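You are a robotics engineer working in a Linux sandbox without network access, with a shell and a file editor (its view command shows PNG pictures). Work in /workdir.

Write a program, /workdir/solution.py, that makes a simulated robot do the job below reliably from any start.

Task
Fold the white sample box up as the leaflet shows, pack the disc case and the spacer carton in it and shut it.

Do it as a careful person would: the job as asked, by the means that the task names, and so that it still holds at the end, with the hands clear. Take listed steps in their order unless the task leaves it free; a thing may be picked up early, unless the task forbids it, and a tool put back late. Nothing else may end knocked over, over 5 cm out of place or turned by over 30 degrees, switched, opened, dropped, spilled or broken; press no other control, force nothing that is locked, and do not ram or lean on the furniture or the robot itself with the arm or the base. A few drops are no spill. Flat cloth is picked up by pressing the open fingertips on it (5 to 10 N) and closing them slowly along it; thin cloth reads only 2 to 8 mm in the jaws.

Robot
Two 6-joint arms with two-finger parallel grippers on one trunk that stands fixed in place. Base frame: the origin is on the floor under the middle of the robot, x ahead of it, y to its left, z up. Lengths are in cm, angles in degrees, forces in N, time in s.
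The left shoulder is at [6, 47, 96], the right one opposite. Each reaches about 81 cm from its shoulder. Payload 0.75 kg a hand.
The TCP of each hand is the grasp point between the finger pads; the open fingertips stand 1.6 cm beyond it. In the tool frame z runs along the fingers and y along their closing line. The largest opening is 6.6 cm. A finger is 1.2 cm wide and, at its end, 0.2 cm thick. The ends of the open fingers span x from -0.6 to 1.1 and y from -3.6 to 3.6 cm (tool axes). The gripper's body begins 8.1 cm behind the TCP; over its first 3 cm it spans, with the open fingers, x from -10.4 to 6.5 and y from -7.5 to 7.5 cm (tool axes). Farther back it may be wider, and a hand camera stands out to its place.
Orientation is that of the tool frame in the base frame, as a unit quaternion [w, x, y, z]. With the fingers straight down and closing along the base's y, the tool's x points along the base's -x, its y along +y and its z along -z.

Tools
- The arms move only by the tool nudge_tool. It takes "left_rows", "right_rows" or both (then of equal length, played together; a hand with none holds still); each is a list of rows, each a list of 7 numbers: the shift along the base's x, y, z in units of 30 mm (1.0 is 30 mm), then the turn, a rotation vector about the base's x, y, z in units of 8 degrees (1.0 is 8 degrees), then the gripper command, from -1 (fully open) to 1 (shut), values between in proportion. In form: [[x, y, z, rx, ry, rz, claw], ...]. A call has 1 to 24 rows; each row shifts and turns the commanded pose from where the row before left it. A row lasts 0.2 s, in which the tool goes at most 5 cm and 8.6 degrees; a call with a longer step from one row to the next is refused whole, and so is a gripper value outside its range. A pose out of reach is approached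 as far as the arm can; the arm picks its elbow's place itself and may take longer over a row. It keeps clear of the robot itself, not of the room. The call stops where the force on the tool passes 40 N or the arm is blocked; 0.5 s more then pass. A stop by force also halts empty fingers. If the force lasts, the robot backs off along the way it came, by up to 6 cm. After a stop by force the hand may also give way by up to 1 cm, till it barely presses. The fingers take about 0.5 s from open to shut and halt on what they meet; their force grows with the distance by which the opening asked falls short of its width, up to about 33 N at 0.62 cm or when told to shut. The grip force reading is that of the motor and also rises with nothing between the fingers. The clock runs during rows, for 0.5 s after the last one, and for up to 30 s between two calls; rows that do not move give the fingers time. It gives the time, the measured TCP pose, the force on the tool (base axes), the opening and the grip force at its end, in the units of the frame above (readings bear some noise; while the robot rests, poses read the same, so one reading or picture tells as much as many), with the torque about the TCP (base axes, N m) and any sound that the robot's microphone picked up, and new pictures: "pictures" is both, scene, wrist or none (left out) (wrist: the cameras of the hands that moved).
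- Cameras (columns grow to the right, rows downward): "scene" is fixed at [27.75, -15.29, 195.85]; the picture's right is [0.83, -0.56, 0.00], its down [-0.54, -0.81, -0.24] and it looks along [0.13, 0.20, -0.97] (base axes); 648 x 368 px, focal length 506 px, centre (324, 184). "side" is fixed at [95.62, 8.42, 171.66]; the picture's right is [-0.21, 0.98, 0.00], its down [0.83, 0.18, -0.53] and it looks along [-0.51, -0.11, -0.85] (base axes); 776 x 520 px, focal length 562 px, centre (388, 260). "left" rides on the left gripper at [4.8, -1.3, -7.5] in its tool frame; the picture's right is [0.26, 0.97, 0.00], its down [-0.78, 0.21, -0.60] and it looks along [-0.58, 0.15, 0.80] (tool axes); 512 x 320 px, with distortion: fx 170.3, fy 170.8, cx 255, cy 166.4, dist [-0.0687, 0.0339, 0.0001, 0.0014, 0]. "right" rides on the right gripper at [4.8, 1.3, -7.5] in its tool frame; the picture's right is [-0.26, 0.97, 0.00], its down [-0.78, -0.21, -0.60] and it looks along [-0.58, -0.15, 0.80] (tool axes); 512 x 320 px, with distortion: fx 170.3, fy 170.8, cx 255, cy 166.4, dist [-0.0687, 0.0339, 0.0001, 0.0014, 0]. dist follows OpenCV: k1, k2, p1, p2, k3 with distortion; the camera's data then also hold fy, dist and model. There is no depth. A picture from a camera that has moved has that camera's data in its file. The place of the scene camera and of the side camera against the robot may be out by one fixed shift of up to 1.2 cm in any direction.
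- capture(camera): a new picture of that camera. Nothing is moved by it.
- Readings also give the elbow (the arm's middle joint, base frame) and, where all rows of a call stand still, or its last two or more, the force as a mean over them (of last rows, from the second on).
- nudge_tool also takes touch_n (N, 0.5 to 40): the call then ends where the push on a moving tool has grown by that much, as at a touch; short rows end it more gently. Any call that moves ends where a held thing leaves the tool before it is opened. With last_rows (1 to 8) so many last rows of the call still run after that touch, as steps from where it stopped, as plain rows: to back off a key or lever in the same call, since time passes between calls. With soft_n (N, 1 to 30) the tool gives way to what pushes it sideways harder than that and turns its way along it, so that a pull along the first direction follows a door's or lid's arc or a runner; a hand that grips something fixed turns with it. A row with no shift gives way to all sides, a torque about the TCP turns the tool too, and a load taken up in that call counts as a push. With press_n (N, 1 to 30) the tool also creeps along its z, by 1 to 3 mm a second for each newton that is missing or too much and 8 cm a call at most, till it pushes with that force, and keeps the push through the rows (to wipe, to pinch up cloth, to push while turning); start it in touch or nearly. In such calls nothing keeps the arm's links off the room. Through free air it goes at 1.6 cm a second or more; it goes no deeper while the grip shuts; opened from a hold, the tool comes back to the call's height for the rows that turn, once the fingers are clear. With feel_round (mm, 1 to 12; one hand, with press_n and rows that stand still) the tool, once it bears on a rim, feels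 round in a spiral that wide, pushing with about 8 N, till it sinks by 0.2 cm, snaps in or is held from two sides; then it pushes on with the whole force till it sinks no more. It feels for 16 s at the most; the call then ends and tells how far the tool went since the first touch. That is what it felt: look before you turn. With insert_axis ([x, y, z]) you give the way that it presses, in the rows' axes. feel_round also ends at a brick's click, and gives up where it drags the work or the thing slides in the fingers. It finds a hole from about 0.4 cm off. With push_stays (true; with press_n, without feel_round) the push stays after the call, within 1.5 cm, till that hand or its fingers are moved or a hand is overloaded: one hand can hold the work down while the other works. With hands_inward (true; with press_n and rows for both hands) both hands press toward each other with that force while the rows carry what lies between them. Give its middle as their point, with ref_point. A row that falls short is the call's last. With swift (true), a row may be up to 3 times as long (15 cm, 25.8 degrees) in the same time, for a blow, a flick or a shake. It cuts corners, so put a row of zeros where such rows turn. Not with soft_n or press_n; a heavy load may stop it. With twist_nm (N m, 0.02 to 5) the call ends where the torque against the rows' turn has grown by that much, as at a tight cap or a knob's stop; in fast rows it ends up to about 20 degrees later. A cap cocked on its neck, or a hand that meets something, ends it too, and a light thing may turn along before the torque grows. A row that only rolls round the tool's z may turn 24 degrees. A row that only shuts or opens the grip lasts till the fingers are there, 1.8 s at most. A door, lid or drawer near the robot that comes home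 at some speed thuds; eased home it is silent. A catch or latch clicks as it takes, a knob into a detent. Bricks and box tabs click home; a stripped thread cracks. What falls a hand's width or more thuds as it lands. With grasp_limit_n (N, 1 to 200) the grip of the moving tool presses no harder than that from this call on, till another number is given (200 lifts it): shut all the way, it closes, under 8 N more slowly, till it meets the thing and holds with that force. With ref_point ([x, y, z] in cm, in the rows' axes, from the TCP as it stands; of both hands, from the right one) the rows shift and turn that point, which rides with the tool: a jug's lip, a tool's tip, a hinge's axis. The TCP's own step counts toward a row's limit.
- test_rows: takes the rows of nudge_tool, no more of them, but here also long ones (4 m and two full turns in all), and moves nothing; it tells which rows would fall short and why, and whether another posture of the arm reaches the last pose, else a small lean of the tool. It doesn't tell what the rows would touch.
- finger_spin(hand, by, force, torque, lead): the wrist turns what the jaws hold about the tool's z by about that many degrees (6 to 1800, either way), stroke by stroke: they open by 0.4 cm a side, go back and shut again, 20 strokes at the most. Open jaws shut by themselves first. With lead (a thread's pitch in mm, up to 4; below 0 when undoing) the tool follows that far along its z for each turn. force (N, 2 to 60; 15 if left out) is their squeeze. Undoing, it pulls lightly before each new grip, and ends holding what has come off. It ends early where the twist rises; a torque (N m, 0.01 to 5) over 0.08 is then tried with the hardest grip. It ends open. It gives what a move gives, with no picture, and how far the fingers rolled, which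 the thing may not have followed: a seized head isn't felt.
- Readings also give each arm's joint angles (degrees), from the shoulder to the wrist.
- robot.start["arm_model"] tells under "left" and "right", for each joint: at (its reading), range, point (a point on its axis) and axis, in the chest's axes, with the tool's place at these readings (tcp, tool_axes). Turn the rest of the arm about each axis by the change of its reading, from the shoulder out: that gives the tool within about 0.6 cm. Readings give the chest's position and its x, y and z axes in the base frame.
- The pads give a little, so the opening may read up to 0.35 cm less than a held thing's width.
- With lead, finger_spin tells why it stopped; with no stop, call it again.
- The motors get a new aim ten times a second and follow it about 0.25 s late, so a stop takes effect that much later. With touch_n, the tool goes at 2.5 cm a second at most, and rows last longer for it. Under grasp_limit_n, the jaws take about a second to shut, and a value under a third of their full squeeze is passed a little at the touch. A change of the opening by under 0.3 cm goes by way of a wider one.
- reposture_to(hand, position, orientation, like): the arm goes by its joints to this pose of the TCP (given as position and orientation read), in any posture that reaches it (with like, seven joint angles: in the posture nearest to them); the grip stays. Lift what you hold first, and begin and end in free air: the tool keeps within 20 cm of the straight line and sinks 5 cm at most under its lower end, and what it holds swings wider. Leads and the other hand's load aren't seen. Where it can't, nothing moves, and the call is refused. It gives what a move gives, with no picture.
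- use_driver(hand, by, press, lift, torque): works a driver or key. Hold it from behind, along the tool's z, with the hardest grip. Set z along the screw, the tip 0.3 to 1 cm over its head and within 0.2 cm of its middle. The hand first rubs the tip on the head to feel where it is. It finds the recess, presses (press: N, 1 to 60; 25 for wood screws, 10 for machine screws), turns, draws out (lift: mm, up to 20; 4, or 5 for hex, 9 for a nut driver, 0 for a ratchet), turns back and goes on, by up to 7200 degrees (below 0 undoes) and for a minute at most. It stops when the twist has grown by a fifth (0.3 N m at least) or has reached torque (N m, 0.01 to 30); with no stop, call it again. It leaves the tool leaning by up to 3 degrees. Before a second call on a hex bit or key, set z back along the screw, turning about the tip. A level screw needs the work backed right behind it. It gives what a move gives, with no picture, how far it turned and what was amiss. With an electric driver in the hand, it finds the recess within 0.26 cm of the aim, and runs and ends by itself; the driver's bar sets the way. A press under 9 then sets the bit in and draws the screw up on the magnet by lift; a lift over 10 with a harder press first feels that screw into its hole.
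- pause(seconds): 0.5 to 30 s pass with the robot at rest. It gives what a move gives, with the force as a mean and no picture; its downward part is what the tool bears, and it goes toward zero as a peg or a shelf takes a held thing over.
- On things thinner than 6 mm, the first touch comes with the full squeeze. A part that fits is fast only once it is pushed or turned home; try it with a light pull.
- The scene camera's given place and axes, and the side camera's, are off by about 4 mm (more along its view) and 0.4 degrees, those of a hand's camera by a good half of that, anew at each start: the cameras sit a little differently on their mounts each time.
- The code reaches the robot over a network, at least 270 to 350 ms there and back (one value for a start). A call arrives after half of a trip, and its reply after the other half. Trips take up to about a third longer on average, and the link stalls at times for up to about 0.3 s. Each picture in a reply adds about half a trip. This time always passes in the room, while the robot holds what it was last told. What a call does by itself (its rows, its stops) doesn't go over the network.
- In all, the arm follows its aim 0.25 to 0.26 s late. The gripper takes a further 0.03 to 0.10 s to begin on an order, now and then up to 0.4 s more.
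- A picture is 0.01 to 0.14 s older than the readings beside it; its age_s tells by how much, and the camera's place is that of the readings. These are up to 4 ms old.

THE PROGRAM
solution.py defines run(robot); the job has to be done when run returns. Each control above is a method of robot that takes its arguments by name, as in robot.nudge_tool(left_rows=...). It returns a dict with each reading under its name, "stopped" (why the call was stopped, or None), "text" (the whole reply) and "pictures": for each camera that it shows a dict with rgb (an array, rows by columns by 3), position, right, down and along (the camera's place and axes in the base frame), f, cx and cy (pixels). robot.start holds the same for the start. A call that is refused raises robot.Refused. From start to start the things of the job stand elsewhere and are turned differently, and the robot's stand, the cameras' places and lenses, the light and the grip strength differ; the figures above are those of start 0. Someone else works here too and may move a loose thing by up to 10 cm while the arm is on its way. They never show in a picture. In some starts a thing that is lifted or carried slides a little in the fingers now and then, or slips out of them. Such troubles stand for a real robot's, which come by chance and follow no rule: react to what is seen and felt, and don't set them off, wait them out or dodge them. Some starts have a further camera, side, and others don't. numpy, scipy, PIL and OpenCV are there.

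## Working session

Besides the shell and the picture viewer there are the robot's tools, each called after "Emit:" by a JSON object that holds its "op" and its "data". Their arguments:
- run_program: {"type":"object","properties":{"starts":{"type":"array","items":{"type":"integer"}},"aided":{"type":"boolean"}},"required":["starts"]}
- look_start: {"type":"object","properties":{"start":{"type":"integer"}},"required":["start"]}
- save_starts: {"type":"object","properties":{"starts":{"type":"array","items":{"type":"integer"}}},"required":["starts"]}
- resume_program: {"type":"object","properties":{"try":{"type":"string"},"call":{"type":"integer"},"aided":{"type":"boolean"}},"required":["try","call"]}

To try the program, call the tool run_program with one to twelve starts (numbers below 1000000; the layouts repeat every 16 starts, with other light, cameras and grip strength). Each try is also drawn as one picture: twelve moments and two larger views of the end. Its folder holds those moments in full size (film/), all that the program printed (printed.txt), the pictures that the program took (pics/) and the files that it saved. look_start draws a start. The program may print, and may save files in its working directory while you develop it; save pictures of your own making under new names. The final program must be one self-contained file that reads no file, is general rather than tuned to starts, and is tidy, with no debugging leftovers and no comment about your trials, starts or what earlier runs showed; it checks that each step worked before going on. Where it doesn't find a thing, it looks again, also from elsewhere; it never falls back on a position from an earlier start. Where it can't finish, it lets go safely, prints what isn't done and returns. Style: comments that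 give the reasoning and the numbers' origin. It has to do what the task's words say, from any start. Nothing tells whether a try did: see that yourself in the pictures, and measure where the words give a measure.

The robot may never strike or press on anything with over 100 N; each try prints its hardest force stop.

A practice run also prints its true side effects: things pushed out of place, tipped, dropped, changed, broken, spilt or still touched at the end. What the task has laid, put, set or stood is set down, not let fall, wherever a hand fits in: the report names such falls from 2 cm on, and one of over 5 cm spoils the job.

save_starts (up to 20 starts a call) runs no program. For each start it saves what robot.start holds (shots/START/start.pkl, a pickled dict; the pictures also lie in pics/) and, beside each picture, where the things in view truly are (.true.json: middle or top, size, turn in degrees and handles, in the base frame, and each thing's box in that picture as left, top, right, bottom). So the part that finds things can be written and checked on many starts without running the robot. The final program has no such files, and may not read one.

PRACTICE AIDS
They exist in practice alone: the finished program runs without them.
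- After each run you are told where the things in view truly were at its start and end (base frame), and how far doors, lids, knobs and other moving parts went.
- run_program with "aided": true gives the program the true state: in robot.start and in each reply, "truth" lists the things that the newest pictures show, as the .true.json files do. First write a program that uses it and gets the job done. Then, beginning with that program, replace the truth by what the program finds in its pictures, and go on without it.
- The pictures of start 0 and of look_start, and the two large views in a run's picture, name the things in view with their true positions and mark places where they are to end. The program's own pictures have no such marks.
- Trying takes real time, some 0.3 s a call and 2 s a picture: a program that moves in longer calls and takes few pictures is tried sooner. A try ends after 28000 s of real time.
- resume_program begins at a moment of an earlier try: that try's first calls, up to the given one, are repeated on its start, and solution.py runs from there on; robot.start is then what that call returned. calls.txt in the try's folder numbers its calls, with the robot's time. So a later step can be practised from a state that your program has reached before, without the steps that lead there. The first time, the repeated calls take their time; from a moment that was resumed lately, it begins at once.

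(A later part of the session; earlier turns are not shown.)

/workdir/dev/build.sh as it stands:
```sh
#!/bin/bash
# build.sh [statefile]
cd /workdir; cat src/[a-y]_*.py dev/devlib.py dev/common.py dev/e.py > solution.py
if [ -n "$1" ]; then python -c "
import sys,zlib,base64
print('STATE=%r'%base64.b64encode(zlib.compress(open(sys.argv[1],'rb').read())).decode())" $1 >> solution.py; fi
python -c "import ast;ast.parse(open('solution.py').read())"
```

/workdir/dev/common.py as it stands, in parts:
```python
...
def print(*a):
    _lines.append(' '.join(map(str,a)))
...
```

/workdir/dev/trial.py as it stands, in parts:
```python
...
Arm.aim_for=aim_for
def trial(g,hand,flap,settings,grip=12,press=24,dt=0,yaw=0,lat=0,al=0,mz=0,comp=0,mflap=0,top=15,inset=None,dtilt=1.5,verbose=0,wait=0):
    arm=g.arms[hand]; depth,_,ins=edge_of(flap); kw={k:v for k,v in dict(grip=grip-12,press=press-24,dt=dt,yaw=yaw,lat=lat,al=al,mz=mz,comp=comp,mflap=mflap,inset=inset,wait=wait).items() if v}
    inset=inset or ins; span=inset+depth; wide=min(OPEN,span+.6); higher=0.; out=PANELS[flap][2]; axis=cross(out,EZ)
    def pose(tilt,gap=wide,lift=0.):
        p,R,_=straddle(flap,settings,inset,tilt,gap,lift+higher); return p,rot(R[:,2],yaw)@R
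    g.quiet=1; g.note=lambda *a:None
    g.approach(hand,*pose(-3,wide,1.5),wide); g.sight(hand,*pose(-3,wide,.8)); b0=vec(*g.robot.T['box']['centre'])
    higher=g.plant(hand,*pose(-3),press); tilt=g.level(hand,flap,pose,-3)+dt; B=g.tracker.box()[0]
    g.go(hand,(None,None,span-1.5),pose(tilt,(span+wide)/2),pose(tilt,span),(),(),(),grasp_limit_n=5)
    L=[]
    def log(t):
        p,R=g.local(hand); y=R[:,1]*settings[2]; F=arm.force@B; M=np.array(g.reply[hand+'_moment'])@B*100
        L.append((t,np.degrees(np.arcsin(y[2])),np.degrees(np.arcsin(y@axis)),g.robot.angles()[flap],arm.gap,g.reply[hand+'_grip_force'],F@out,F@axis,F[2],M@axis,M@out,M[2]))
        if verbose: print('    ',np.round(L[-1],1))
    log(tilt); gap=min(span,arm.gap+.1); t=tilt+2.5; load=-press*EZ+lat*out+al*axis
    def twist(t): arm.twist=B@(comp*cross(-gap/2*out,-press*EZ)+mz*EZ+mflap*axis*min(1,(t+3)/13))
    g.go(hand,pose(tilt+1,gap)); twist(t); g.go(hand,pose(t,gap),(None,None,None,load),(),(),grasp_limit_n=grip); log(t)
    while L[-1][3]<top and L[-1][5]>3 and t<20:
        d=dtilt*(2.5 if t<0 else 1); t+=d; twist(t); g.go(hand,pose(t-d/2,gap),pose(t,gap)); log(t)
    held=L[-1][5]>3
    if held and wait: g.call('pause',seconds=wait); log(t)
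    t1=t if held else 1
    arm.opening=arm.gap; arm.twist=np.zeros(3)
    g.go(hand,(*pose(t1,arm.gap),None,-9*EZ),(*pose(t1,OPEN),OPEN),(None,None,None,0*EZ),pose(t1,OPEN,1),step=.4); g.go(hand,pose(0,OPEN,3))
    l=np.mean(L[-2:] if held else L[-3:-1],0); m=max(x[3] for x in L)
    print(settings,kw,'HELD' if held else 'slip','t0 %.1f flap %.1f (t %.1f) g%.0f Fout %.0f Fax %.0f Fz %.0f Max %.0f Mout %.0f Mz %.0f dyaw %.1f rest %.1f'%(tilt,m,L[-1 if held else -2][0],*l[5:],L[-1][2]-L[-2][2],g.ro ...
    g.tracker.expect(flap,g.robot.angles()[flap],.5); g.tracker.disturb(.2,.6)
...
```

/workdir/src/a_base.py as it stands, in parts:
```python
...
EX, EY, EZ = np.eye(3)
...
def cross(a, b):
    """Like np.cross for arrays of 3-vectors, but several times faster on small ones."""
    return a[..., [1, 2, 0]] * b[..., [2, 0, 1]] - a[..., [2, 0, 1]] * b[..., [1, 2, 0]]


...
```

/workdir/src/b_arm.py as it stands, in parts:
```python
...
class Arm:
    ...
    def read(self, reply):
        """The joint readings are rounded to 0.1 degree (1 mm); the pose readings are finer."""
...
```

```bash
cd /workdir; cat src/g_ways.py | sed -n 1,130p; cat src/f_plan.py; cat dev/flat.py
```

```text
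# ---------------------------------------------------------------- the hands' poses at the box

SIDES = ("left side", "right side")
EARS = tuple(f"{side} {end} ear" for end in ("back", "front") for side in ("left", "right"))
LID_FLAPS = ("tuck", "left wing", "right wing")
FRONT, LID = ("front", "top", "inner"), ("back", "lid")
HOVER = 7.0
LID_UP = 82     # how far the back wall and the lid are raised before packing
LID_LOW = 26    # the angle to which the lid's weight then draws them back
HELD = 85       # a side is held at this angle while its ear is folded: past 92 the ear scrapes the blank
# For each kind of flap: its depth, where along its hinge it has that depth, and how far inside
# the hinge the planted fingertip stands (for the inner wall: on the narrow top of the wall).
EDGES = {"side": (5.11, np.arange(-7, 7.1, 1.75), 1.05), "inner": (4.94, (0,), 0.4),
         "wing": (4.32, np.arange(20.5, 28.6, 2), 1.2), "tuck": (4.31, np.arange(-6, 6.1, 2), 1.2)}


def edge_of(flap):
    return EDGES[flap.split()[-1]]


def straddle(flap, settings, inset, tilt, gap, lift=0.0):
    """The pose with one fingertip planted inset inside a flap's hinge, and the other one a gap
    away toward the flap, raised by the angle tilt."""
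    along, lean, flip = settings
    _, hinge, out, _ = PANELS[flap]
    axis = cross(out, EZ)
    planted = hinge * (1 - np.abs(axis)) + along * np.abs(axis) - inset * out + (CARD / 2 + lift) * EZ
    R = rot(axis, tilt) @ rot(out, lean) @ frame(-EZ, flip * out)
    corner = 0.48 * R[:, 0] * -np.sign(R[2, 0]) if lean else 0      # a leaning tip stands on its corner
    return planted + flip * R[:, 1] * gap / 2 - corner, R, gap


def straddle_role(flap, angles):
    _, spots, inset = edge_of(flap)
    stations = (inset, 0, OPEN, HOVER), (inset, 0, OPEN), (inset, 20, 6), (inset, 40, 5), (5.5, 0, OPEN), (5.5, 42, 4), (4, 42, 3)
    return Role([(0.1 * abs(along - np.mean(spots)) + 0.025 * lean ** 2, s, [straddle(flap, s, *at) for at in stations])
                 for along in spots for lean in (0, -8, 8, -15, 15) for flip in (1, -1) for s in [(along, lean, flip)]], angles)


def pinch_pose(settings, angles, lift=0.0):
    """The fingers on both faces of an upright flap, 2.2 cm down from its edge."""
    flap, along, lean, flip = settings
    (depth, _, _), (_, hinge, out, _), (M, t) = edge_of(flap), PANELS[flap], fold(angles)[flap]
    axis = np.abs(cross(out, EZ))
    p = M @ (hinge * (1 - axis) + along * axis + (depth - 2.2) * out) + t
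    return p + lift * EZ, M @ rot(EZ, lean) @ frame(-out, flip * EZ)


def pinch_role(flaps, angles, presses=False):
    """Pinches near the box's middle come first; they keep 3 cm off the ends of a flap's edge."""
    ways = []
    for flap in flaps:
        middle = np.mean(edge_of(flap)[1])
        for along in middle + (vec(-2.5, 0, 2.5) if "wing" in flap else vec(-5, -2.5, 0, 2.5, 5)):
            for s in [(flap, along, lean, flip) for lean in (0, -15, 15, -30, 30, -42, 42) for flip in (1, -1)]:
                poses = [(*pinch_pose(s, angles, lift), 3) for lift in (5, 0)]
                ways.append((abs(s[2]) / 20 + np.linalg.norm(poses[1][0]) / 8, s, poses))
    return Role(ways, angles, presses=presses)


def hold_role(spots, gap, angles, swept=()):
    """Both fingertips pressed on the blank at one of the spots (x, y, cost)."""
    ways = []
    for x, y, cost in spots:
        for yaw in range(0, 360, 30):
            for lean in (0, -18, 18, -33, 33):
                R = rot(EZ, yaw) @ rot(EY, lean) @ DOWN
                p = vec(x, y, CARD + 0.48 * abs(R[2, 0]))
                fingers = hand_balls(p, R, gap)[:len(FINGERS)]
                if (cdist(fingers, standing(angles)).min(1, initial=9) > FINGERS[:, 3] + 0.5).all():
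                    ways.append((cost + abs(lean) / 30, (p, R, gap), [(p + HOVER * EZ, R, gap), (p, R, gap)]))
    return Role(ways, angles, presses=True, swept=swept)


def against(point, normal, R, top):
    """The pose in which the shut fingers, tips near point, just touch a panel through that point
    from the side that its normal points to. The panel ends at the height top."""
    corners = np.array([(x, y, 0) for x in (-0.48, 0.48) for y in (-0.24, 0.24)]) @ R.T
    flanks = np.array([(x, y, -1) for x in (-0.35, 0.22) for y in (-0.39, 0.39)]) @ R.T
    rims = corners + flanks * ((top - point[2] - corners[:, 2]) / flanks[:, 2]).clip(0)[:, None]
    return point - normal * (np.vstack([corners, rims]) @ normal).min(), R, 0.0


def ear_pose(ear, R, side, angle, lift=0.0):
    """The shut fingers on the outer face of an ear that is folded by angle."""
    M, t = fold({PANELS[ear][0]: side, ear: angle})[ear]
    _, hinge, out, _ = PANELS[ear]
    point, top = (M @ vec(np.sign(hinge[0]) * x, hinge[1] + 3.7 * out[1], 0) + t for x in (12.5, 14.07))
    p, R, gap = against(point, -M[:, 2], R, top[2])
    return p + lift * EZ, R, gap


def ear_role(ear, angles):
    ways = []
    for lean, toward in [(0, 0)] + [(lean, toward) for lean in (15, 28, 38) for toward in range(0, 360, 45)]:
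        for yaw in range(0, 360, 60):
            R = rot(rot(EZ, toward) @ EX, lean) @ rot(EZ, yaw) @ DOWN
            stations = (-60, 4), (-60, 0), (0, 0), (45, 0), (90, 0), (150, 0), (70, 4)
            ways.append((lean / 12, R, [ear_pose(ear, R, HELD, *at) for at in stations]))
    return Role(ways, angles)


def front_pose(settings, u, z, tilt, gap):
    """The outer fingertip u in front of the front wall's hinge at the height z, with the hand
    leaning outward by tilt, so that the inner fingertip is the higher one."""
    along, lean, flip = settings
    R = rot(EX, tilt) @ rot(EY, lean) @ frame(-EZ, flip * EY)
    return vec(along, -9.15 - u, z + 0.48 * abs(R[2, 0])) + flip * R[:, 1] * gap / 2, R, gap


def spoke(radius, angle, side=0.0):
    """A point (u, z) on the front wall's outer face, or side farther out, when it stands at angle."""
    c, s = np.cos(np.radians(angle)), np.sin(np.radians(angle))
    return radius * vec(c, s) + (CARD / 2 + side) * vec(s, -c) + vec(0, CARD / 2)


def front_pinch(settings, angle, lift=0.0):
    """The shut fingers on the standing inner wall, which is a handle on the front wall."""
    tilt = np.radians(0.75 * angle)
    u, z = spoke(5.78, angle, -CARD / 2) + 2.7 * vec(-np.sin(tilt), np.cos(tilt))
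    return front_pose(settings, u, z + lift, -np.degrees(tilt), 0)


def front_lift(settings, angle):
    """The outer finger as a ramp under the front wall. Its face stands at 63 degrees, so up to
    that angle it carries the wall's end, and from there on the fingertip does."""
    u, z = spoke(4.2, angle) if angle > 63 else spoke(5.9, angle) - np.interp(angle, (10, 45), (0.6, 1.7)) * vec(0.45, 0.89)
    return front_pose(settings, u, max(z, 0.35), 32, OPEN)


# ---------------------------------------------------------------- planning

def between(a, b):
    """The least clearance between two arms, each given as the centres of its balls. The robot
    itself keeps 1.7 cm more round a forearm, as test_rows tells."""
    radii = RADII + 1.7 * (np.arange(len(RADII)) >= IS_BODY.stop)
    distance = np.linalg.norm(a[..., :, None, :] - b[..., None, :, :], axis=-1)
    return (distance - radii[:, None] - radii).min((-1, -2))


class Solid:
    """A convex obstacle, as the planes (normal, offset) that bound it in its own frame."""

    def __init__(self, planes, centre=np.zeros(3), axes=np.eye(3)):
        planes = np.array(planes, float)
        planes /= np.linalg.norm(planes[:, :3], axis=1)[:, None]
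        self.normals = planes[:, :3] @ axes.T
        self.offsets = planes[:, 3] + self.normals @ centre

    @classmethod
    def block(cls, size, centre, axes=np.eye(3)):
        return cls([(*(s * e), half) for e, half in zip(np.eye(3), vec(*size) / 2) for s in (1, -1)], centre, axes)

    def distance(self, points):
        return (points @ self.normals.T - self.offsets).max(-1)


# The robot's own platform, which carries the arms, and the column under it.
TRUNK = {"platform": Solid.block((60, 140, 8), vec(-10, 0, 88)), "column": Solid.block((22, 22, 84), vec(0, 0, 42))}


class Role:
    """The ways in which one hand could do its part of a step.

    Each way is a cost, its settings, and the poses (place, axes, opening) that it passes in the
    box frame. Ways on which the gripper would meet the table or a standing panel are dropped.
    beside tells for a helping hand which poses of the other hand and of its own may coincide. A
    hand that presses down, on the flat blank or at its last pose, needs the table under it. At
    that pose the arm also keeps off the points in swept, through which the other hand takes the lid.
    """

    def __init__(self, ways, angles, beside=np.s_[::2, -1:], hands=HANDS, presses=False, swept=()):
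        self.beside, self.hands, self.swept = beside, hands, swept
        p, R, gap = (np.array([[pose[i] for pose in poses] for _, _, poses in ways]) for i in range(3))
        balls, walls = hand_balls(p, R, gap), standing(angles)[::2]
        body, radii = balls[:, :, IS_BODY], RADII[IS_BODY]
        keep = np.flatnonzero((body[..., 2] - radii).min((1, 2)) > 0.6)
        keep = [i for i in keep if not len(walls) or (cdist(body[i].reshape(-1, 3), walls).min(1)
                                                      .reshape(-1, len(radii)) > radii + 0.3).all()]
        self.p, self.R, self.balls = p[keep], R[keep], balls[keep]
        self.pressed = self.p[..., 2] < 0.5
        self.pressed[:, -1] |= presses
        self.cost = np.array([ways[i][0] for i in keep], float)
        self.settings = [ways[i][1] for i in keep]


class Planner(Rig):
    """Chooses hands and postures, and takes the hands there without meeting anything."""

    def __init__(self, robot):
        super().__init__(robot)
        self.solids = dict(TRUNK)
        self.table = None       # the part of its top that has been seen, as a Solid

    def clearance(self, balls, radii=RADII, ignore=()):
        return np.min([(solid.distance(balls) - radii).min(-1) for name, solid in self.solids.items() if name not in ignore], 0)

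    def options(self, hand, role, box, least, ignore):
        """The ways that this hand can take with the box at that place: index, cost and balls."""
        arm, (B, c) = self.arms[hand], box
        q, elbow, reach = arm.ik(role.p @ B.T + c, B @ role.R)
        q = q - arm.error
        # The aim of a pressing shoulder leads by 0.05 radians; a straight wrist is singular.
        low, high = np.maximum(arm.limits[:, 0] + 0.12, [-9, -9, -9, -9, 0.3, -9]), arm.limits[:, 1] - [0.12, 0.05, 0.12, 0.12, 0.12, 0.12]
        # What is to spare, in cm.
        spare = np.minimum(reach - 0.7, (np.minimum(q - low, high - q) * [12, 24, 12, 12, 12, 12]).min(-1)).min(-1)
        index = np.flatnonzero((hand in role.hands) & (spare > least) & (np.abs(np.diff(q, axis=1)).max((1, 2), initial=0) < 2))
        balls = arm_balls(role.balls[index] @ B.T + c, elbow[index])
        spare = np.minimum(spare[index], self.clearance(balls, ignore=ignore).min(-1, initial=99) - 0.8)
        over = -self.table.distance(balls[:, :, [0, 3]]).min(-1)
        spare = np.minimum(spare, np.where(role.pressed[index], over, 99).min(-1, initial=99))
        if len(role.swept) and len(index):
            rest = balls[:, -1, IS_BODY.start:]
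            apart = cdist(rest.reshape(-1, 3), role.swept @ B.T + c).min(1).reshape(rest.shape[:2])
            spare = np.minimum(spare, (apart - RADII[IS_BODY.start:]).min(1) - 1)
        cost = role.cost[index] + 3 * np.exp(-spare / 2) + 0.2 * np.abs(q[index, :, 3]).mean(1)
        order = [i for i in np.argsort(cost) if spare[i] > least]
        return index[order], cost[order], balls[order]

    def plan(self, roles, box=None, least=0.0, ignore=()):
        """The cheapest (hand, settings) for each role, or None. One hand takes the first role. The
        other one takes the rest, and keeps still at each one's last pose while the first works."""
        box, found = box or self.tracker.box(), []
        for worker, helper in (HANDS, HANDS[::-1]):
            index, cost, balls = self.options(worker, roles[0], box, least, ignore)
            helps = [self.options(helper, role, box, least, ignore) for role in roles[1:] if len(index)]
            for i in range(min(len(index), 12 if helps else 1) if all(len(h[0]) for h in helps) else 0):
                total, chosen = cost[i], [(worker, roles[0].settings[index[i]])]
                for role, (index2, cost2, balls2) in zip(roles[1:], helps):
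                    apart = between(balls[i, role.beside[0], None], balls2[:60, None, role.beside[1]]).min((1, 2))
                    costs = np.where(apart > 1.5, cost2[:60] + 3 * np.exp(1 - apart / 2), np.inf)
                    total += costs.min()
                    chosen.append((helper, role.settings[index2[costs.argmin()]]))
                if total < np.inf:
                    found.append((total, chosen))
        return min(found, key=lambda f: f[0])[1] if found else None

    def world(self, p=None, R=None, opening=None, load=None):
        """A waypoint given in the box frame, in the base frame."""
        B, c = self.tracker.box()
        return (None if p is None else c + B @ p, None if R is None else B @ R, opening, None if load is None else B @ load)

    def local(self, hand):
        B, c = self.tracker.box()
        p, R = self.arms[hand].pose()
        return (p - c) @ B, B.T @ R

    def go(self, hand, *way, **options):
        self.move(hand, *(self.world(*point) for point in way), **options)

    def room(self, hand, route):
        """Along a route of postures, the clearance from solids, other arm, table and box."""
        arm, other = self.arms[hand], self.arms[HANDS[hand == "left"]]
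        p, R = arm.links(route + arm.error)[:2]
        balls = arm.balls(route)
        points = np.concatenate([balls, p[:, None] + arm.held @ R.transpose(0, 2, 1)], 1)
        radii = np.r_[RADII, np.zeros(len(arm.held))]
        B, c = self.tracker.box()
        walls = cdist(((points - c) @ B).reshape(-1, 3), self.walls).min(1, initial=99).reshape(points.shape[:2])
        return np.array([self.clearance(points, radii), between(balls, other.balls(other.q)) - 1.5,
                         (points[..., 2] - radii).min(1) - TABLE - 1.5, (walls - radii).min(1)])

    def travel(self, hand, p, R, opening=None):
        """Goes to a pose by the joints. Routes by way of two more postures are tried, shortest
        first, for one that passes everything by 2.5 cm, or near its ends by as much as they do."""
        arm = self.arms[hand]
        if arm.load.any():
            self.withdraw(hand)
        goal, _, reach = arm.ik(p, R)
        if reach < 0:
            raise Stopped("a pose is out of the %s arm's reach" % hand)
        first, goal = arm.goal, goal - arm.error
        self.walls = standing(self.tracker.angles())[::2]
        ends = self.room(hand, np.array([first, goal])) - 0.4
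        rng = self.tracker.rng
        lifts = [(0, 0), (0.06, 0), (0.12, 0), (0.25, 0), (0.45, 0.2), (0.7, 0.4), (0.5, 0.7), (1, 0.8)]
        detours = [np.tile(vec(0, -lift, tuck, 0, 0, 0), (2, 1)) for lift, tuck in lifts]
        detours += [size * (vec(0, -0.6, 0.3, 0, 0, 0) + vec(0.4, 0.3, 0.4, 0.3, 0.3, 0) * rng.standard_normal((2, 6)))
                    for size in np.linspace(0.2, 1.2, 250)]
        least = np.inf
        for detour in detours:
            corners = [first, first + detour[0], goal + detour[1], goal]
            route = np.vstack([np.linspace(a, b, int(np.abs(b - a).max() / 0.09) + 2)[1:]
                               for a, b in zip(corners, corners[1:]) if np.abs(b - a).max() > 0] or [goal])
            beyond = np.maximum(arm.limits[:, 0] - route, route - arm.limits[:, 1]).max()
            wanted = np.minimum(*(ends[:, [i]] + 5 * np.abs(route - q).max(1) for i, q in enumerate((first, goal)))).clip(None, 2.5)
            lack = (wanted - self.room(hand, route)).max(1).clip(0).sum() + 50 * max(0, beyond)
            if lack < least:
                least, best = lack, route
            if not lack:
                break
        if least > 3:
            raise Failed("the %s hand finds no free way" % hand)
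        self.lack = least
        # The fingers open only when they are well away from where they were.
        openings = np.where((np.arange(len(best)) < len(best) // 2) | (opening is None), arm.opening, opening or 0.0)
        self.play(hand, [arm.lead_to(q, gap, np.zeros(3)) for q, gap in zip(best, openings)] + arm.lead_to_rest())

    def park(self, *hands):
        """High beside its own shoulder, a hand is out of the cameras' and the other hand's way."""
        for hand in hands:
            arm = self.arms[hand]
            p = arm.shoulder + vec(21, -8 * np.sign(arm.shoulder[1]), 9)
            if np.linalg.norm(arm.pose()[0] - p) > 3:
                self.travel(hand, p, DOWN, OPEN)
import re,sys,glob
import numpy as np
for f in sorted(glob.glob('runs/%s*/out.txt'%sys.argv[1])):
    L=open(f).read().split('\n'); rows={}; ang=0
    for i,l in enumerate(L):
        if l.startswith('===='): step=l.split(' ',2)[2].strip()
        if ' chose ' in l and step.split()[-1] in('side','inner','tuck','wing'):
            c=re.sub(r"np\.\w+\(([^)]*)\)|[()']",r'\1',l.split('chose ')[1].strip()).replace(', ',','); c=c[0]+c[c.index(',',c.index(',')+1):]
        m=re.search(r' shut (\S+) gap (\S+) g(\d+) F \[(.*?)\] miss \[(.*?)\]',l)
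        if m:
            m2=re.search(r' tilt (\S+) gap (\S+) g(\d+)',L[i+1])
            if m2 : rows.setdefault((step,c),[]).append((float(m[2])-float(m[1]),float(m2[1])-17.7,float(m2[2])-float(m[1]),int(m2[3]),float(m[4].split()[2]),float(m[5].split()[2])))
            elif 'roll' not in L[i+1] and float(m[2])<float(m[1])-.7: rows.setdefault((step,c),[]).append((float(m[2])-float(m[1]),np.nan,-2,0,float(m[4].split()[2]),float(m[5].split()[2])))
    for k,v in rows.items():
        v=np.array(v); print(f[-11:-8],'%-10s %-7s'%k,'n%2d'%len(v),'held %2d'%(v[:,3]>3).sum(),'nipped %2d'%(v[:,0]>-.7).sum(),'dgap %5.2f tilt0 %4.1f Fz %2.0f mz %5.2f'%(np.median(v[:,0]),np.nanmedian(v[:,1]),*np.median(v[:,4:],0)))
```

```bash
cd /workdir; cat src/k_job.py; cat src/j_pack.py
```

```text
# ---------------------------------------------------------------- the job

class Job(Packer):
    """Takes the steps in turn, and takes a step again if something stopped it."""

    def tidy(self):
        """Clears the items out of the place where the blank is folded."""
        for _ in range(5 * ("front" in self.todo)):
            items = [item for item in self.loose if item.name not in self.stowed and self.aside(item, item.ground()) < 2]
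            if items:
                self.clear(items)

    def next_step(self):
        """The box can be moved only by a flap that stands, so any flap in reach may come first."""
        if self.handles():
            return self.todo[0]
        # The box creeps a little under the strokes, so a flap with reach to spare is better.
        for flaps, spare in ((SIDES, 2), (SIDES, 0.7), (LID_FLAPS, 1), (SIDES + LID_FLAPS, 0), (SIDES + LID_FLAPS, -0.7)):
            for flap in flaps:
                if self.plan(self.roles[flap], least=spare):
                    return flap
        raise Failed("no hand reaches a flap of the box")

    def glance(self):
        """Someone may have moved an item."""
        view = self.picture("scene")
        for item in self.loose:
            before = item.c
            if self.spot_item(view, item) and np.linalg.norm(item.c - before) > 3:
                self.stowed.discard(item.name)

    def perform(self, step):
        # The front wall locks only between upright sides. The tuck has to meet the front wall
        # from outside, so it stays short of square.
        goals = {**dict.fromkeys(SIDES, (94, 4)), "inner": (90, 4), **dict.fromkeys(LID_FLAPS, (92, 4)), "tuck": (80, 3)}
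        if step in goals:
            self.crease(step, *goals[step])
        elif step in EARS:
            self.fold_ear(step)
        elif step in ("raise", "front", "back", "lid"):
            {"raise": self.raise_front, "front": self.lock_front, "back": self.raise_back, "lid": self.shut}[step]()
        else:
            self.pack(next(item for item in self.items if item.name == step))

    def free_hands(self):
        """Puts back what a hand still carries, and lifts the hands off the work. Returns those."""
        if self.carried and self.arms[self.carried[0]].grips():
            with suppress(Stopped):
                self.place(*self.carried)
        self.carried = None
        low = [hand for hand, arm in self.arms.items() if arm.pose()[0][2] < TABLE + 22]
        for arm in self.arms.values():
            arm.held = np.zeros((0, 3))
        for hand in sorted(low, key=lambda h: self.arms[h].load[2], reverse=True):
            with suppress(Stopped):
                self.withdraw(hand)
        return low

    def recover(self, step):
        """After a stop, nothing is taken for granted that the step may have changed."""
        hinges = chain(step) if step in EARS else [step] * (step in HINGES and step not in FRONT[:1] + LID)
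        guesses = {hinge: (self.tracker.angles()[hinge], 12) for hinge in hinges}
        for hand in sorted(self.free_hands(), key=lambda h: np.linalg.norm(self.local(h)[0]))[:1]:
            if guesses:
                self.measure(hand, guesses, 1.0)
        if step in ("raise", "front"):
            self.see_front()
        if step in LID:
            self.see_lid()
        self.park(*HANDS)
        self.tracker.disturb(0.5, 1.5)
        self.look("scene")
        if self.tracker.share < 0.75:
            self.seek("box", self.spot_box_nearby)
        for item in self.loose:
            self.seek_item(item)

    def work(self):
        step, stopped, stops = None, False, Counter()
        while self.todo:
            try:
                if stopped:
                    self.recover(step)
                step, stopped = None, False
                self.glance()
                self.tidy()
                step = self.next_step()
                self.perform(step)
                self.todo.remove(step)
            except Failed as stop:
                self.note("STOP " + str(stop), "left", stops[step])
                stops[step] += 1
                stopped = True
                if stops[step] > 7:
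                    raise
        self.park(*HANDS)


def run(robot):
    job = Job(robot)
    try:
        job.survey()
        job.work()
    except (Failed, robot.Refused) as failure:
        with suppress(Failed, robot.Refused):
            job.free_hands()
            job.park(*HANDS)
        print("Not done, because %s: %s" % (failure, ", ".join(job.todo)))

# ---------------------------------------------------------------- packing

# Grips, as the hand's lean, its distance from the item's middle and its roll. Only the upright ones fit
# between the box's walls; the others reach up to 9 cm farther.
UPRIGHT = [(lean, 0, 0) for lean in (0, 10, -10, 18, -18, 25, -25, 30)]
EASY, PACKING = grasp_role(UPRIGHT[:-1], {}), grasp_role(UPRIGHT, {})
FETCHING = grasp_role([(lean, off, roll) for lean in (0, 14, -14, 26, -26, 38, -38, -46) for off in (0, 2, 3.8)
                       for roll in (0, -10, 10) if abs(lean) > 20 or not off], {})
# States of back wall and lid before the lid is swung over: flat, sunk, raised, and bent at the wrong hinge.
LID_AJAR = [(0, 0), (12, 1), (LID_LOW, 1), (3, 23)]


class Packer(Folder):
    """The steps that fill the box and shut it."""

    def __init__(self, robot):
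        super().__init__(robot)
        self.todo[-1:-1] = [item.name for item in self.items]
        self.stowed = set()
        self.carried = None
        self.swung = False      # whether the lid has been swung over

    def raise_back(self):
        """Lifts the lid by a wing, so that it stays ajar and a finger gets under its end later."""
        hand, settings = self.brace("back")
        start = self.lid_rise()
        self.approach(hand, *lid_pinch(settings, start, 5), 3.5)
        self.go(hand, lid_pinch(settings, start), (None, None, 0), (), (), (), grasp_limit_n=14)
        self.note("pinched", hand, 0)
        if not 0.05 < self.arms[hand].gap < 0.6:
            raise Stopped("the fingers missed the %s" % settings[0])
        for totals in np.split(np.linspace(start, LID_UP, 18), 3):
            self.go(hand, *(lid_pinch(settings, total) for total in totals), step=1)
            self.note("lid", hand, totals[-1])
        self.call("pause", seconds=3)
        self.go(hand, *(lid_pinch(settings, total) for total in np.linspace(LID_UP, 38, 8)), (None, None, 3), (), lid_pinch(settings, 38, 5), step=1.5)
        self.see(hand, LID, LID_AJAR)
        self.let_go(HANDS[hand == "left"])
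        angles = self.tracker.angles()
        if angles["back"] < 12 < angles["lid"]:     # the lid has bent instead: an ear that leans outward blocks the wall
            for ear in EARS[:2]:
                self.tracker.expect(ear, 70, 8)
            self.redo(EARS[:2], "the back wall is blocked")
        if self.lid_rise() < 14:
            raise Stopped("the back wall has not stayed up")

    def lid_rise(self):
        """The angle under which the lid's end is seen from the foot of the back wall."""
        M, t = fold(self.tracker.angles())["lid"]
        _, y, z = M @ PANELS["tuck"][1] + t - PANELS["back"][1]
        return max(0.0, np.degrees(np.arctan2(z, y)))

    def see_lid(self):
        """Once it has been swung over, the lid may also have sprung back, stand on its tuck or be
        shut. While the spacer's colour shows in the box, it is not shut."""
        view, (B, c) = self.picture("scene"), self.tracker.box()
        within = view.pixels(np.mgrid[-7:7:40j, -7:1:20j, 2:3].reshape(3, -1).T @ B.T + c)
        states = [(40, 25), (52, 53), (72, 48), (72, 62)] + [(90, 90)] * int(view.sample(tints(view)["yellow"], within).mean() < 0.012)
        self.see_from_afar(LID, LID_AJAR + states * self.swung)

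    def grasps(self, item, hand, role, ground=None, least=0.0):
        """For each grip with which this hand reaches the item, the cost and the settings."""
        (B, c), found = self.tracker.box(), {}
        walls = standing(self.tracker.angles()) @ B.T + c
        for index, cost, balls in zip(*self.options(hand, role, ground or item.ground(), least, [item.name])):
            if (cdist(balls[-1], walls).min(1, initial=99) > RADII).all():
                found.setdefault(role.settings[index][0], (cost, role.settings[index]))
        return found

    def rim(self, item, ground):
        return border(item.size / 2, 2) @ ground[0].T + ground[1]

    def fits(self, item, ground):
        """Whether an item can lie there, on the table and with room for the fingers."""
        rim, placed = self.rim(item, ground), self.tracker.placed()
        blank = np.vstack([marks(placed)[0][::3], *(R @ vec(*PANELS[name][3].mean(0), 0) + t for name, (R, t) in placed.items())])
        return (self.table.distance(rim).max() < -1 and self.clearance(rim + EZ, 0, [item.name]) > 2
                and cdist(rim[:, :2], blank[:, :2]).min() > 2.8)

    def aside(self, item, ground):
        """How far an item would lie from the blank if that lay where both hands reach it best."""
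        lid = np.sign(self.tracker.box()[0][1, 1])
        return Solid.block((28, 56, 50), vec(42, 7 * lid, TABLE)).distance(self.rim(item, ground)).min()

    def find_stowage(self, item):
        """Hand, settings there and here, and the place that is most out of the way."""
        options = {hand: self.grasps(item, hand, FETCHING) for hand in HANDS}
        hands, far = [hand for hand in HANDS if options[hand]], 8 if "front" in self.todo else 0
        grounds = [(rot(EZ, yaw), c) for c in self.on_table(2, -3) for yaw in range(0, 180, 15)
                   if any(np.linalg.norm(c - self.arms[hand].shoulder) < 72 for hand in hands)]
        for ground in sorted(grounds, key=lambda g: 0.05 * np.linalg.norm(g[1] - item.c) - min(far, self.aside(item, g))):
            for hand in hands:
                if self.grasps(item, hand, EASY, ground, 1.0) and self.fits(item, ground):
                    there = self.grasps(item, hand, FETCHING, ground, 0.5)
                    grips = sorted(there.keys() & options[hand].keys(), key=lambda g: there[g][0] + options[hand][g][0])
                    if grips:
                        return hand, options[hand][grips[0]][1], there[grips[0]][1], ground
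        return None

    def find_rake(self, item):
        """The hand and its way for the shortest pull after which the item can be gripped."""
        B, c = item.ground()
        for pull in (4, 7, 10, 13):
            for out in (EY, -EY, EX, -EX):
                end = B, c - pull * B @ out
                if self.fits(item, end) and any(self.grasps(item, hand, FETCHING, end, 1.0) for hand in HANDS):
                    plan = self.plan([rake_role(item.size, out)], (B, c), ignore=[item.name])
                    if plan:
                        return plan[0]
        return None

    def clear(self, items):
        """Moves one of these items to where it is out of the way and easy to pick, or at least
        rakes it to where it can be gripped."""
        for item in items:
            stowage = self.find_stowage(item)
            if stowage:
                hand, here, there, ground = stowage
                self.pick(hand, item, here)
                self.place(hand, item, there, lambda: ground, 4)
                return self.stowed.add(item.name)
        for item in items:
            rake = self.find_rake(item)
            if rake:
                return self.rake(item, *rake)
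        raise Failed("no hand reaches the %s" % items[0].name)

    def reach(self, hand, item, p, R, opening):
        """Takes a hand to a pose given in the item's frame, and corrects it by its own camera."""
        def pose():
            B, c = item.ground()
            return B @ p + c, B @ R

        if np.linalg.norm(self.arms[hand].pose()[0] - pose()[0]) > 3:
            self.park(HANDS[hand == "left"])
            self.travel(hand, *pose(), opening)
        self.settle(hand, *pose())
        self.locate(hand, item)

    def rake(self, item, hand, settings):
        p, R, out = settings
        self.reach(hand, item, p + 3 * EZ, R, 0.0)
        B, c = item.ground()
        p, out = B @ p + c, B @ out
        self.settle(hand, p + EZ, B @ R)
        self.move(hand, (p,), (None, None, None, -8 * EZ), (p - 4.5 * out, None, None, -8 * EZ - 2 * out),
                  (None, None, None, 0 * EZ), (p - 4.2 * out + 4 * EZ,), step=0.5)
        self.park(hand)
        self.seek_item(item)

    def pick(self, hand, item, settings):
        arm = self.arms[hand]

        def pose(lift):
            (B, c), (p, R) = item.ground(), grasp_pose(settings, lift)
            return B @ p + c, B @ R

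        for lift in (4, 2.3):
            self.reach(hand, item, *grasp_pose(settings, lift), OPEN)
        self.settle(hand, *pose(2.3))
        self.move(hand, pose(0), step=0.7)
        self.note("down", hand, 0)
        self.move(hand, (None, None, item.size[1] - 1), (), (), (), (), grasp_limit_n=25)
        self.note("gripped", hand, 0)
        if abs(arm.gap - item.size[1]) > 0.5:
            raise Stopped("the fingers missed the %s" % item.name)
        item.attach(arm)
        origin = item.ground()
        self.carried = hand, item, settings, lambda: origin, 4      # how to put it back
        self.solids.pop(item.name, None)
        self.move(hand, pose(3), step=1)

    def place(self, hand, item, settings, ground, height):
        """Sets a held item down from that height. ground tells the axes and the point on which
        it is to lie; the item may have slid in the fingers, so it is looked at first."""
        arm = self.arms[hand]

        def pose(lift, off=0):
            (B, c), (p, R) = ground(), grasp_pose(settings, lift)
            return B @ p + c - off, B @ R

        self.travel(hand, *pose(height))
        for _ in range(2):
            self.settle(hand, *pose(height))
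            view = self.watch(hand)
        item.follow(arm)
        share = item.fit(view, np.r_[0.6, 0.6, 0.4, np.radians((5, 5, 5))])
        self.note("in hand %.2f" % share, hand, 0)
        off = (item.c - arm.pose()[0] + pose(0)[0] - ground()[1]) * [1, 1, 0]
        item.attach(arm)
        self.settle(hand, *pose(height, off))
        self.move(hand, pose(0.7, off), step=1)
        arm.held, self.carried = np.zeros((0, 3)), None
        self.move(hand, pose(0, off), (None, None, None, -5 * EZ), step=0.3)
        self.note("set", hand, 0)
        self.move(hand, (None, None, item.size[1] + 0.8, 0 * EZ), (), (), pose(3, off), pose(height + 0.5, off), step=1.2)
        item.R, item.c = ground()[0], ground()[1] + item.size[2] / 2 * EZ
        self.locate(hand, item)

    def pack(self, item):
        for _ in range(10):
            options = {hand: self.grasps(item, hand, PACKING) for hand in HANDS}
            if any(options.values()):
                break
            self.clear([item] + [other for other in self.loose if other is not item and other.name not in self.stowed])
        else:
            raise Failed("no hand reaches the %s" % item.name)
        hand = min(HANDS, key=lambda h: min(options[h].values(), default=(np.inf,))[0])
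        self.roles[item.name] = [grasp_role(options[hand], self.tracker.angles(), item.spot, 6.3, [hand])]
        (hand, settings), = self.choose(item.name)
        self.pick(hand, item, options[hand][settings[0]][1])
        self.place(hand, item, settings, lambda: (self.tracker.box()[0], self.world(item.spot)[0]), 6.3)
        if np.linalg.norm(item.ground()[1] - self.world(item.spot)[0]) > 1.5:
            raise Stopped("the %s lies amiss" % item.name)
        self.loose.remove(item)
        del self.solids[item.name]

    def shut(self):
        """One hand steadies the box while the other one swings the lid over until the tuck stands on
        the front wall. The first hand then pushes the tuck off the wall, and the lid goes home."""
        self.see_lid()
        if self.is_shut():
            return
        hand, settings = self.brace("lid")
        helper = HANDS[hand == "left"]
        spot = self.arms[helper].target()
        B, c = self.tracker.box()
        x, R = ((spot[0] - c) @ B)[0], B.T @ spot[1]
        total = np.clip(self.lid_rise() - 3, 10, 70)

        def tucking(y, z=6.5):
            return vec(x, y - 0.48 * abs(R[1, 0]), z), R, 0.0

        self.approach(hand, *lid_push(settings, total, 2))
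        self.swung = True
        self.go(hand, *(lid_push(settings, t) for t in np.arange(total, 143, 3)), lid_push(settings, 143), step=1.2)
        self.note("over", hand, 143)
        self.go(helper, (None, None, None, 0 * EZ), tucking(-9, 7.2), tucking(-11.5, 7.2), step=1)
        self.go(hand, *(lid_push(settings, t) for t in (148, 153, 158, 162)), step=0.6)
        self.note("hover", hand, 162)
        self.go(helper, tucking(-9.8, 7.2), step=0.5)
        self.settle(helper, within=0.2)
        self.note("near", helper, 162)
        self.push(helper, [tucking(y, 7.2) for y in (-8.6, -8, -7.5, -7.5)], 5)
        self.go(hand, lid_push(settings, 165), step=0.3)
        self.note("down", hand, 165)
        self.push(helper, [tucking(-7.7, 6.6)], 5)
        self.go(hand, lid_push(settings, 168.5), step=0.3)
        self.note("in", hand, 168.5)
        self.go(helper, (*tucking(-11.5, 6.8), 0 * EZ), step=1)
        self.note("left", hand, 168.5)
        self.go(hand, lid_push(settings, 180), (None, None, None, -10 * EZ), (), step=0.4)
        self.note("pressed", hand, 0)
        self.let_go(helper)
        self.let_go(hand)
        self.see_lid()
        if not self.is_shut():
            raise Stopped("the lid has not stayed shut")

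    def is_shut(self):
        return sum(self.tracker.angles()[hinge] for hinge in LID) > 170
```

```bash
cd /workdir; python3 - <<'E'
s=open('dev/trial.py').read()
s=s.replace("verbose=0,wait=0):","verbose=0,wait=0,null=0):").replace("inset=inset,wait=wait)","inset=inset,wait=wait,null=null)")
s=s.replace("    def twist(t): arm.twist=B@(comp*cross(-gap/2*out,-press*EZ)+mz*EZ","    Z=[mz]\n    def twist(t): Z[0]+=null*L[-1][-1]; arm.twist=B@(comp*cross(-gap/2*out,-press*EZ)+Z[0]*EZ")
s=s.replace("print(settings,kw,","print(settings,kw,'Z %.0f'%Z[0],")
open('dev/trial.py','w').write(s)
E
grep -n "====\|chose" runs/066_start143/out.txt | head -20; grep -n "====\|chose" runs/066_start148/out.txt | head -20;  grep -n "====\|chose" runs/066_start145/out.txt | head -12; python3 dev/flat.py 066
```

```text
37:==== #88 left side
38:#89 chose ('left', (np.float64(-5.25), 0, -1))
48:#108 chose ('left', (np.float64(-7.0), 0, -1))
57:#126 chose ('left', (np.float64(-3.5), 0, -1))
66:#141 chose ('left', (np.float64(-5.25), 0, -1))
75:#157 chose ('left', (np.float64(-7.0), 0, -1))
84:#176 chose ('left', (np.float64(-3.5), 0, -1))
93:#192 chose ('left', (np.float64(-5.25), 0, -1))
102:#207 chose ('left', (np.float64(-7.0), 0, -1))
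111:#222 chose ('left', (np.float64(-3.5), 0, -1))
120:#239 chose ('left', (np.float64(-1.75), 0, -1))
129:#258 chose ('left', (np.float64(-5.25), 0, -1))
139:#276 chose ('left', (np.float64(-7.0), 0, -1))
148:#291 chose ('left', (np.float64(-3.5), 0, -1))
157:#309 chose ('left', (np.float64(-1.75), 0, -1))
166:#326 chose ('left', (np.float64(-5.25), 0, -1))
176:#344 chose ('left', (np.float64(-7.0), 0, -1))
187:#361 chose ('left', (np.float64(-3.5), 0, -1))
197:#377 chose ('left', (np.float64(-1.75), 0, -1))
206:#392 chose ('left', (np.float64(-7.0), 0, -1))
39:==== #109 left side
40:#111 chose ('left', (np.float64(-5.25), 0, -1))
52:#133 chose ('left', (np.float64(-7.0), 0, -1))
63:#151 chose ('left', (np.float64(-3.5), 0, -1))
74:#169 chose ('left', (np.float64(-5.25), 0, -1))
85:#187 chose ('left', (np.float64(-7.0), 0, -1))
96:#208 chose ('left', (np.float64(-3.5), 0, -1))
107:#225 chose ('left', (np.float64(-1.75), 0, -1))
118:#244 chose ('left', (np.float64(-5.25), 0, -1))
129:#262 chose ('left', (np.float64(-7.0), 0, -1))
140:#281 chose ('left', (np.float64(-3.5), 0, -1))
151:#300 chose ('left', (np.float64(-1.75), 0, -1))
161:#316 chose ('left', (np.float64(-5.25), 0, -1))
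172:#333 chose ('left', (np.float64(-7.0), 0, -1))
183:#351 chose ('left', (np.float64(-3.5), 0, -1))
193:#369 chose ('left', (np.float64(-1.75), 0, -1))
204:#389 chose ('left', (np.float64(-5.25), 0, -1))
214:#408 chose ('left', (np.float64(-7.0), 0, -1))
224:#424 chose ('left', (np.float64(-3.5), 0, -1))
234:#444 chose ('left', (np.float64(-1.75), 0, -1))
26:==== #70 left side
27:#71 chose ('left', (np.float64(-1.75), 0, -1))
36:#88 chose ('left', (np.float64(0.0), 0, -1))
45:#102 chose ('left', (np.float64(-3.5), 0, -1))
54:#121 chose ('left', (np.float64(-1.75), 0, -1))
64:#139 chose ('left', (np.float64(-5.25), 0, -1))
75:#156 chose ('left', (np.float64(0.0), 0, -1))
84:#173 chose ('left', (np.float64(-3.5), 0, -1))
94:#190 chose ('left', (np.float64(1.75), 0, -1))
103:#204 chose ('left', (np.float64(-1.75), 0, -1))
112:#218 chose ('left', (np.float64(-5.25), 0, -1))
122:#234 chose ('left', (np.float64(-3.5), 0, -1))
141 tuck       l,0,1   n 3 held  1 nipped  3 dgap -0.03 tilt0 -2.5 Fz 22 mz -0.07
141 left side  l,15,1  n 3 held  1 nipped  3 dgap  0.27 tilt0 -1.8 Fz 19 mz -0.17
141 right side r,8,-1  n 2 held  2 nipped  2 dgap -0.27 tilt0 -3.8 Fz 22 mz  0.03
141 inner      r,8,1   n 1 held  1 nipped  1 dgap  0.03 tilt0 -2.5 Fz 22 mz -0.07
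141 left wing  l,0,1   n 1 held  1 nipped  1 dgap  0.49 tilt0 -7.2 Fz 28 mz -0.13
141 right wing l,0,1   n 1 held  1 nipped  1 dgap -0.02 tilt0 -2.3 Fz 19 mz -0.04
142 left side  l,0,-1  n 5 held  1 nipped  5 dgap -0.10 tilt0 -2.8 Fz 22 mz -0.03
142 left side  l,8,-1  n 1 held  0 nipped  1 dgap -0.10 tilt0 -2.3 Fz 22 mz -0.06
142 right side l,0,1   n 2 held  2 nipped  2 dgap -0.22 tilt0 -2.0 Fz 20 mz -0.10
142 inner      r,15,1  n 1 held  1 nipped  1 dgap -0.09 tilt0 -1.8 Fz 19 mz -0.12
142 tuck       l,0,1   n 2 held  2 nipped  2 dgap -0.05 tilt0 -2.4 Fz 22 mz -0.08
142 left wing  l,0,1   n 1 held  1 nipped  1 dgap -0.01 tilt0 -2.5 Fz 24 mz -0.05
142 right wing l,0,1   n 1 held  1 nipped  1 dgap -0.04 tilt0 -2.5 Fz 20 mz -0.09
143 left side  l,0,-1  n43 held  1 nipped 43 dgap -0.20 tilt0 -2.8 Fz 22 mz -0.01
143 left side  l,-15,-1 n 1 held  0 nipped  1 dgap  0.16 tilt0 -1.8 Fz 26 mz -0.09
143 right side l,0,1   n 1 held  0 nipped  1 dgap -0.08 tilt0 -2.5 Fz 17 mz -0.02
144 right side l,0,1   n 3 held  1 nipped  3 dgap -0.07 tilt0 -1.5 Fz 20 mz -0.10
144 left side  l,15,1  n 4 held  0 nipped  4 dgap  0.00 tilt0 -1.9 Fz 23 mz -0.12
144 left side  l,15,-1 n 1 held  1 nipped  1 dgap -0.28 tilt0 -2.0 Fz 23 mz -0.07
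144 inner      r,15,1  n 1 held  1 nipped  1 dgap  0.14 tilt0 -4.9 Fz 30 mz -0.06
144 inner      r,8,1   n 1 held  1 nipped  1 dgap -0.07 tilt0 -3.5 Fz 22 mz -0.03
144 tuck       l,0,1   n14 held  1 nipped  2 dgap -1.46 tilt0 -2.3 Fz 22 mz -0.05
144 tuck       l,8,1   n 3 held  0 nipped  0 dgap -1.53 tilt0  nan Fz 23 mz -0.05
144 tuck       l,0,-1  n 1 held  0 nipped  0 dgap -1.55 tilt0  nan Fz 23 mz -0.06
144 left wing  l,0,1   n 1 held  1 nipped  1 dgap -0.19 tilt0 -2.5 Fz 16 mz -0.06
144 right wing l,0,1   n 1 held  1 nipped  1 dgap -0.02 tilt0 -2.3 Fz 19 mz -0.05
145 left side  l,0,-1  n71 held  0 nipped 71 dgap -0.17 tilt0 -3.0 Fz 20 mz -0.03
145 left side  l,-8,-1 n 2 held  0 nipped  2 dgap -0.20 tilt0 -2.4 Fz 18 mz -0.08
146 left side  l,0,-1  n 5 held  1 nipped  5 dgap -0.04 tilt0 -2.0 Fz 17 mz -0.10
146 right side l,0,1   n 2 held  1 nipped  2 dgap -0.10 tilt0 -2.6 Fz 20 mz -0.04
146 inner      r,8,1   n 1 held  1 nipped  1 dgap  0.00 tilt0 -2.5 Fz 25 mz -0.04
146 tuck       l,8,1   n 1 held  1 nipped  1 dgap -0.02 tilt0 -2.3 Fz 14 mz -0.06
146 tuck       l,0,1   n 2 held  0 nipped  0 dgap -0.91 tilt0  nan Fz 25 mz -0.02
146 left wing  l,0,1   n 1 held  1 nipped  1 dgap -0.29 tilt0 -2.3 Fz 20 mz -0.05
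146 right wing l,0,1   n 1 held  1 nipped  1 dgap  0.02 tilt0 -2.8 Fz 20 mz -0.02
147 left side  l,0,-1  n 2 held  2 nipped  2 dgap -0.05 tilt0 -2.1 Fz 22 mz -0.07
147 right side l,0,1   n 1 held  1 nipped  1 dgap -0.12 tilt0 -2.5 Fz 28 mz -0.07
147 inner      r,8,1   n 1 held  1 nipped  1 dgap  0.03 tilt0 -7.2 Fz 24 mz -0.10
147 tuck       l,0,1   n 1 held  1 nipped  1 dgap -0.05 tilt0 -2.3 Fz 25 mz -0.06
147 left wing  l,0,1   n 1 held  1 nipped  1 dgap -0.12 tilt0 -2.5 Fz 22 mz -0.08
147 right wing l,0,1   n 1 held  1 nipped  1 dgap  0.03 tilt0 -2.5 Fz 20 mz -0.03
148 left side  l,0,-1  n73 held  1 nipped 73 dgap -0.08 tilt0 -2.0 Fz 19 mz -0.09
148 left side  l,-8,-1 n 8 held  0 nipped  8 dgap -0.08 tilt0 -1.5 Fz 18 mz -0.14
149 right side r,0,-1  n 1 held  1 nipped  1 dgap -0.06 tilt0 -2.3 Fz 20 mz -0.05
149 left side  l,0,1   n 1 held  1 nipped  1 dgap -0.04 tilt0 -2.5 Fz 21 mz -0.07
149 inner      l,15,-1 n 2 held  2 nipped  2 dgap -0.01 tilt0 -3.7 Fz 21 mz -0.06
149 tuck       l,0,1   n 2 held  2 nipped  2 dgap -0.09 tilt0 -2.5 Fz 20 mz -0.09
149 left wing  l,0,-1  n 1 held  0 nipped  1 dgap -0.19 tilt0 -2.5 Fz 19 mz -0.07
149 left wing  l,0,1   n 1 held  1 nipped  1 dgap -0.14 tilt0 -2.5 Fz 25 mz -0.05
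149 right wing l,0,1   n 1 held  1 nipped  1 dgap  0.02 tilt0 -2.0 Fz 19 mz -0.12
150 right side l,0,1   n 4 held  2 nipped  4 dgap -0.05 tilt0 -1.8 Fz 22 mz -0.07
150 left side  r,-8,-1 n 1 held  1 nipped  1 dgap -0.02 tilt0 -7.2 Fz 25 mz -0.02
150 left side  r,-15,-1 n 1 held  0 nipped  0 dgap -1.32 tilt0  nan Fz 16 mz -0.03
150 inner      r,0,-1  n 1 held  1 nipped  1 dgap -0.09 tilt0 -2.8 Fz 23 mz -0.05
150 tuck       l,0,1   n 4 held  1 nipped  1 dgap -1.40 tilt0 -2.3 Fz 26 mz -0.03
150 left wing  l,-8,-1 n 5 held  0 nipped  5 dgap  0.01 tilt0 -2.3 Fz 18 mz -0.07
150 left wing  l,0,-1  n 7 held  1 nipped  7 dgap  0.01 tilt0 -2.8 Fz 22 mz -0.02
150 left wing  l,-15,-1 n 2 held  0 nipped  2 dgap  0.02 tilt0 -2.1 Fz 20 mz -0.06
150 right wing l,0,1   n 1 held  1 nipped  1 dgap -0.18 tilt0 -2.0 Fz 19 mz -0.05
150 right wing l,8,1   n 1 held  1 nipped  1 dgap -0.15 tilt0 -1.8 Fz 19 mz -0.08
151 left side  l,0,-1  n 3 held  2 nipped  3 dgap -0.15 tilt0 -2.5 Fz 18 mz -0.07
151 right side l,0,1   n 2 held  1 nipped  2 dgap -0.07 tilt0 -2.5 Fz 20 mz -0.05
152 tuck       l,0,1   n 3 held  1 nipped  3 dgap -0.08 tilt0 -2.5 Fz 18 mz -0.09
152 left side  l,15,1  n 3 held  3 nipped  3 dgap  0.24 tilt0 -7.2 Fz 22 mz -0.04
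152 left side  l,15,-1 n 1 held  0 nipped  1 dgap  0.37 tilt0 -7.2 Fz 23 mz -0.07
152 right side l,-15,1 n 3 held  0 nipped  3 dgap -0.16 tilt0 -3.2 Fz 21 mz -0.03
152 right side l,-8,1  n 1 held  1 nipped  1 dgap -0.12 tilt0 -2.8 Fz 21 mz -0.06
152 inner      r,8,1   n 1 held  1 nipped  1 dgap -0.04 tilt0 -1.5 Fz 20 mz -0.13
152 left wing  l,0,1   n 1 held  1 nipped  1 dgap -0.12 tilt0 -7.2 Fz 24 mz  0.00
152 right wing l,0,1   n 1 held  1 nipped  1 dgap  0.12 tilt0 -2.0 Fz 20 mz -0.08/workdir/dev/flat.py:15: RuntimeWarning: All-NaN slice encountered
  v=np.array(v); print(f[-11:-8],'%-10s %-7s'%k,'n%2d'%len(v),'held %2d'%(v[:,3]>3).sum(),'nipped %2d'%(v[:,0]>-.7).sum(),'dgap %5.2f tilt0 %4.1f Fz %2.0f mz %5.2f'%(np.median(v[:,0]),np.nanmedian(v[:,1]),*np.median(v[:,4:],0)))
```

```bash
cd /workdir; cat dev/trial.py > dev/e.py; cat >> dev/e.py <<'E'
def main(g):
    S=(-1.75,0,-1)
    trial(g,'left','left side',S,comp=1,null=.7,top=13,verbose=1)
    trial(g,'left','left side',S,comp=0,null=.7,top=13)
    trial(g,'left','left side',S,comp=1,null=.7,top=13,al=3)
    trial(g,'left','left side',S,comp=1,null=.7,top=25,verbose=1)
E
dev/build.sh runs/066_start145/state_88.pkl
```

```text
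(no output)
```

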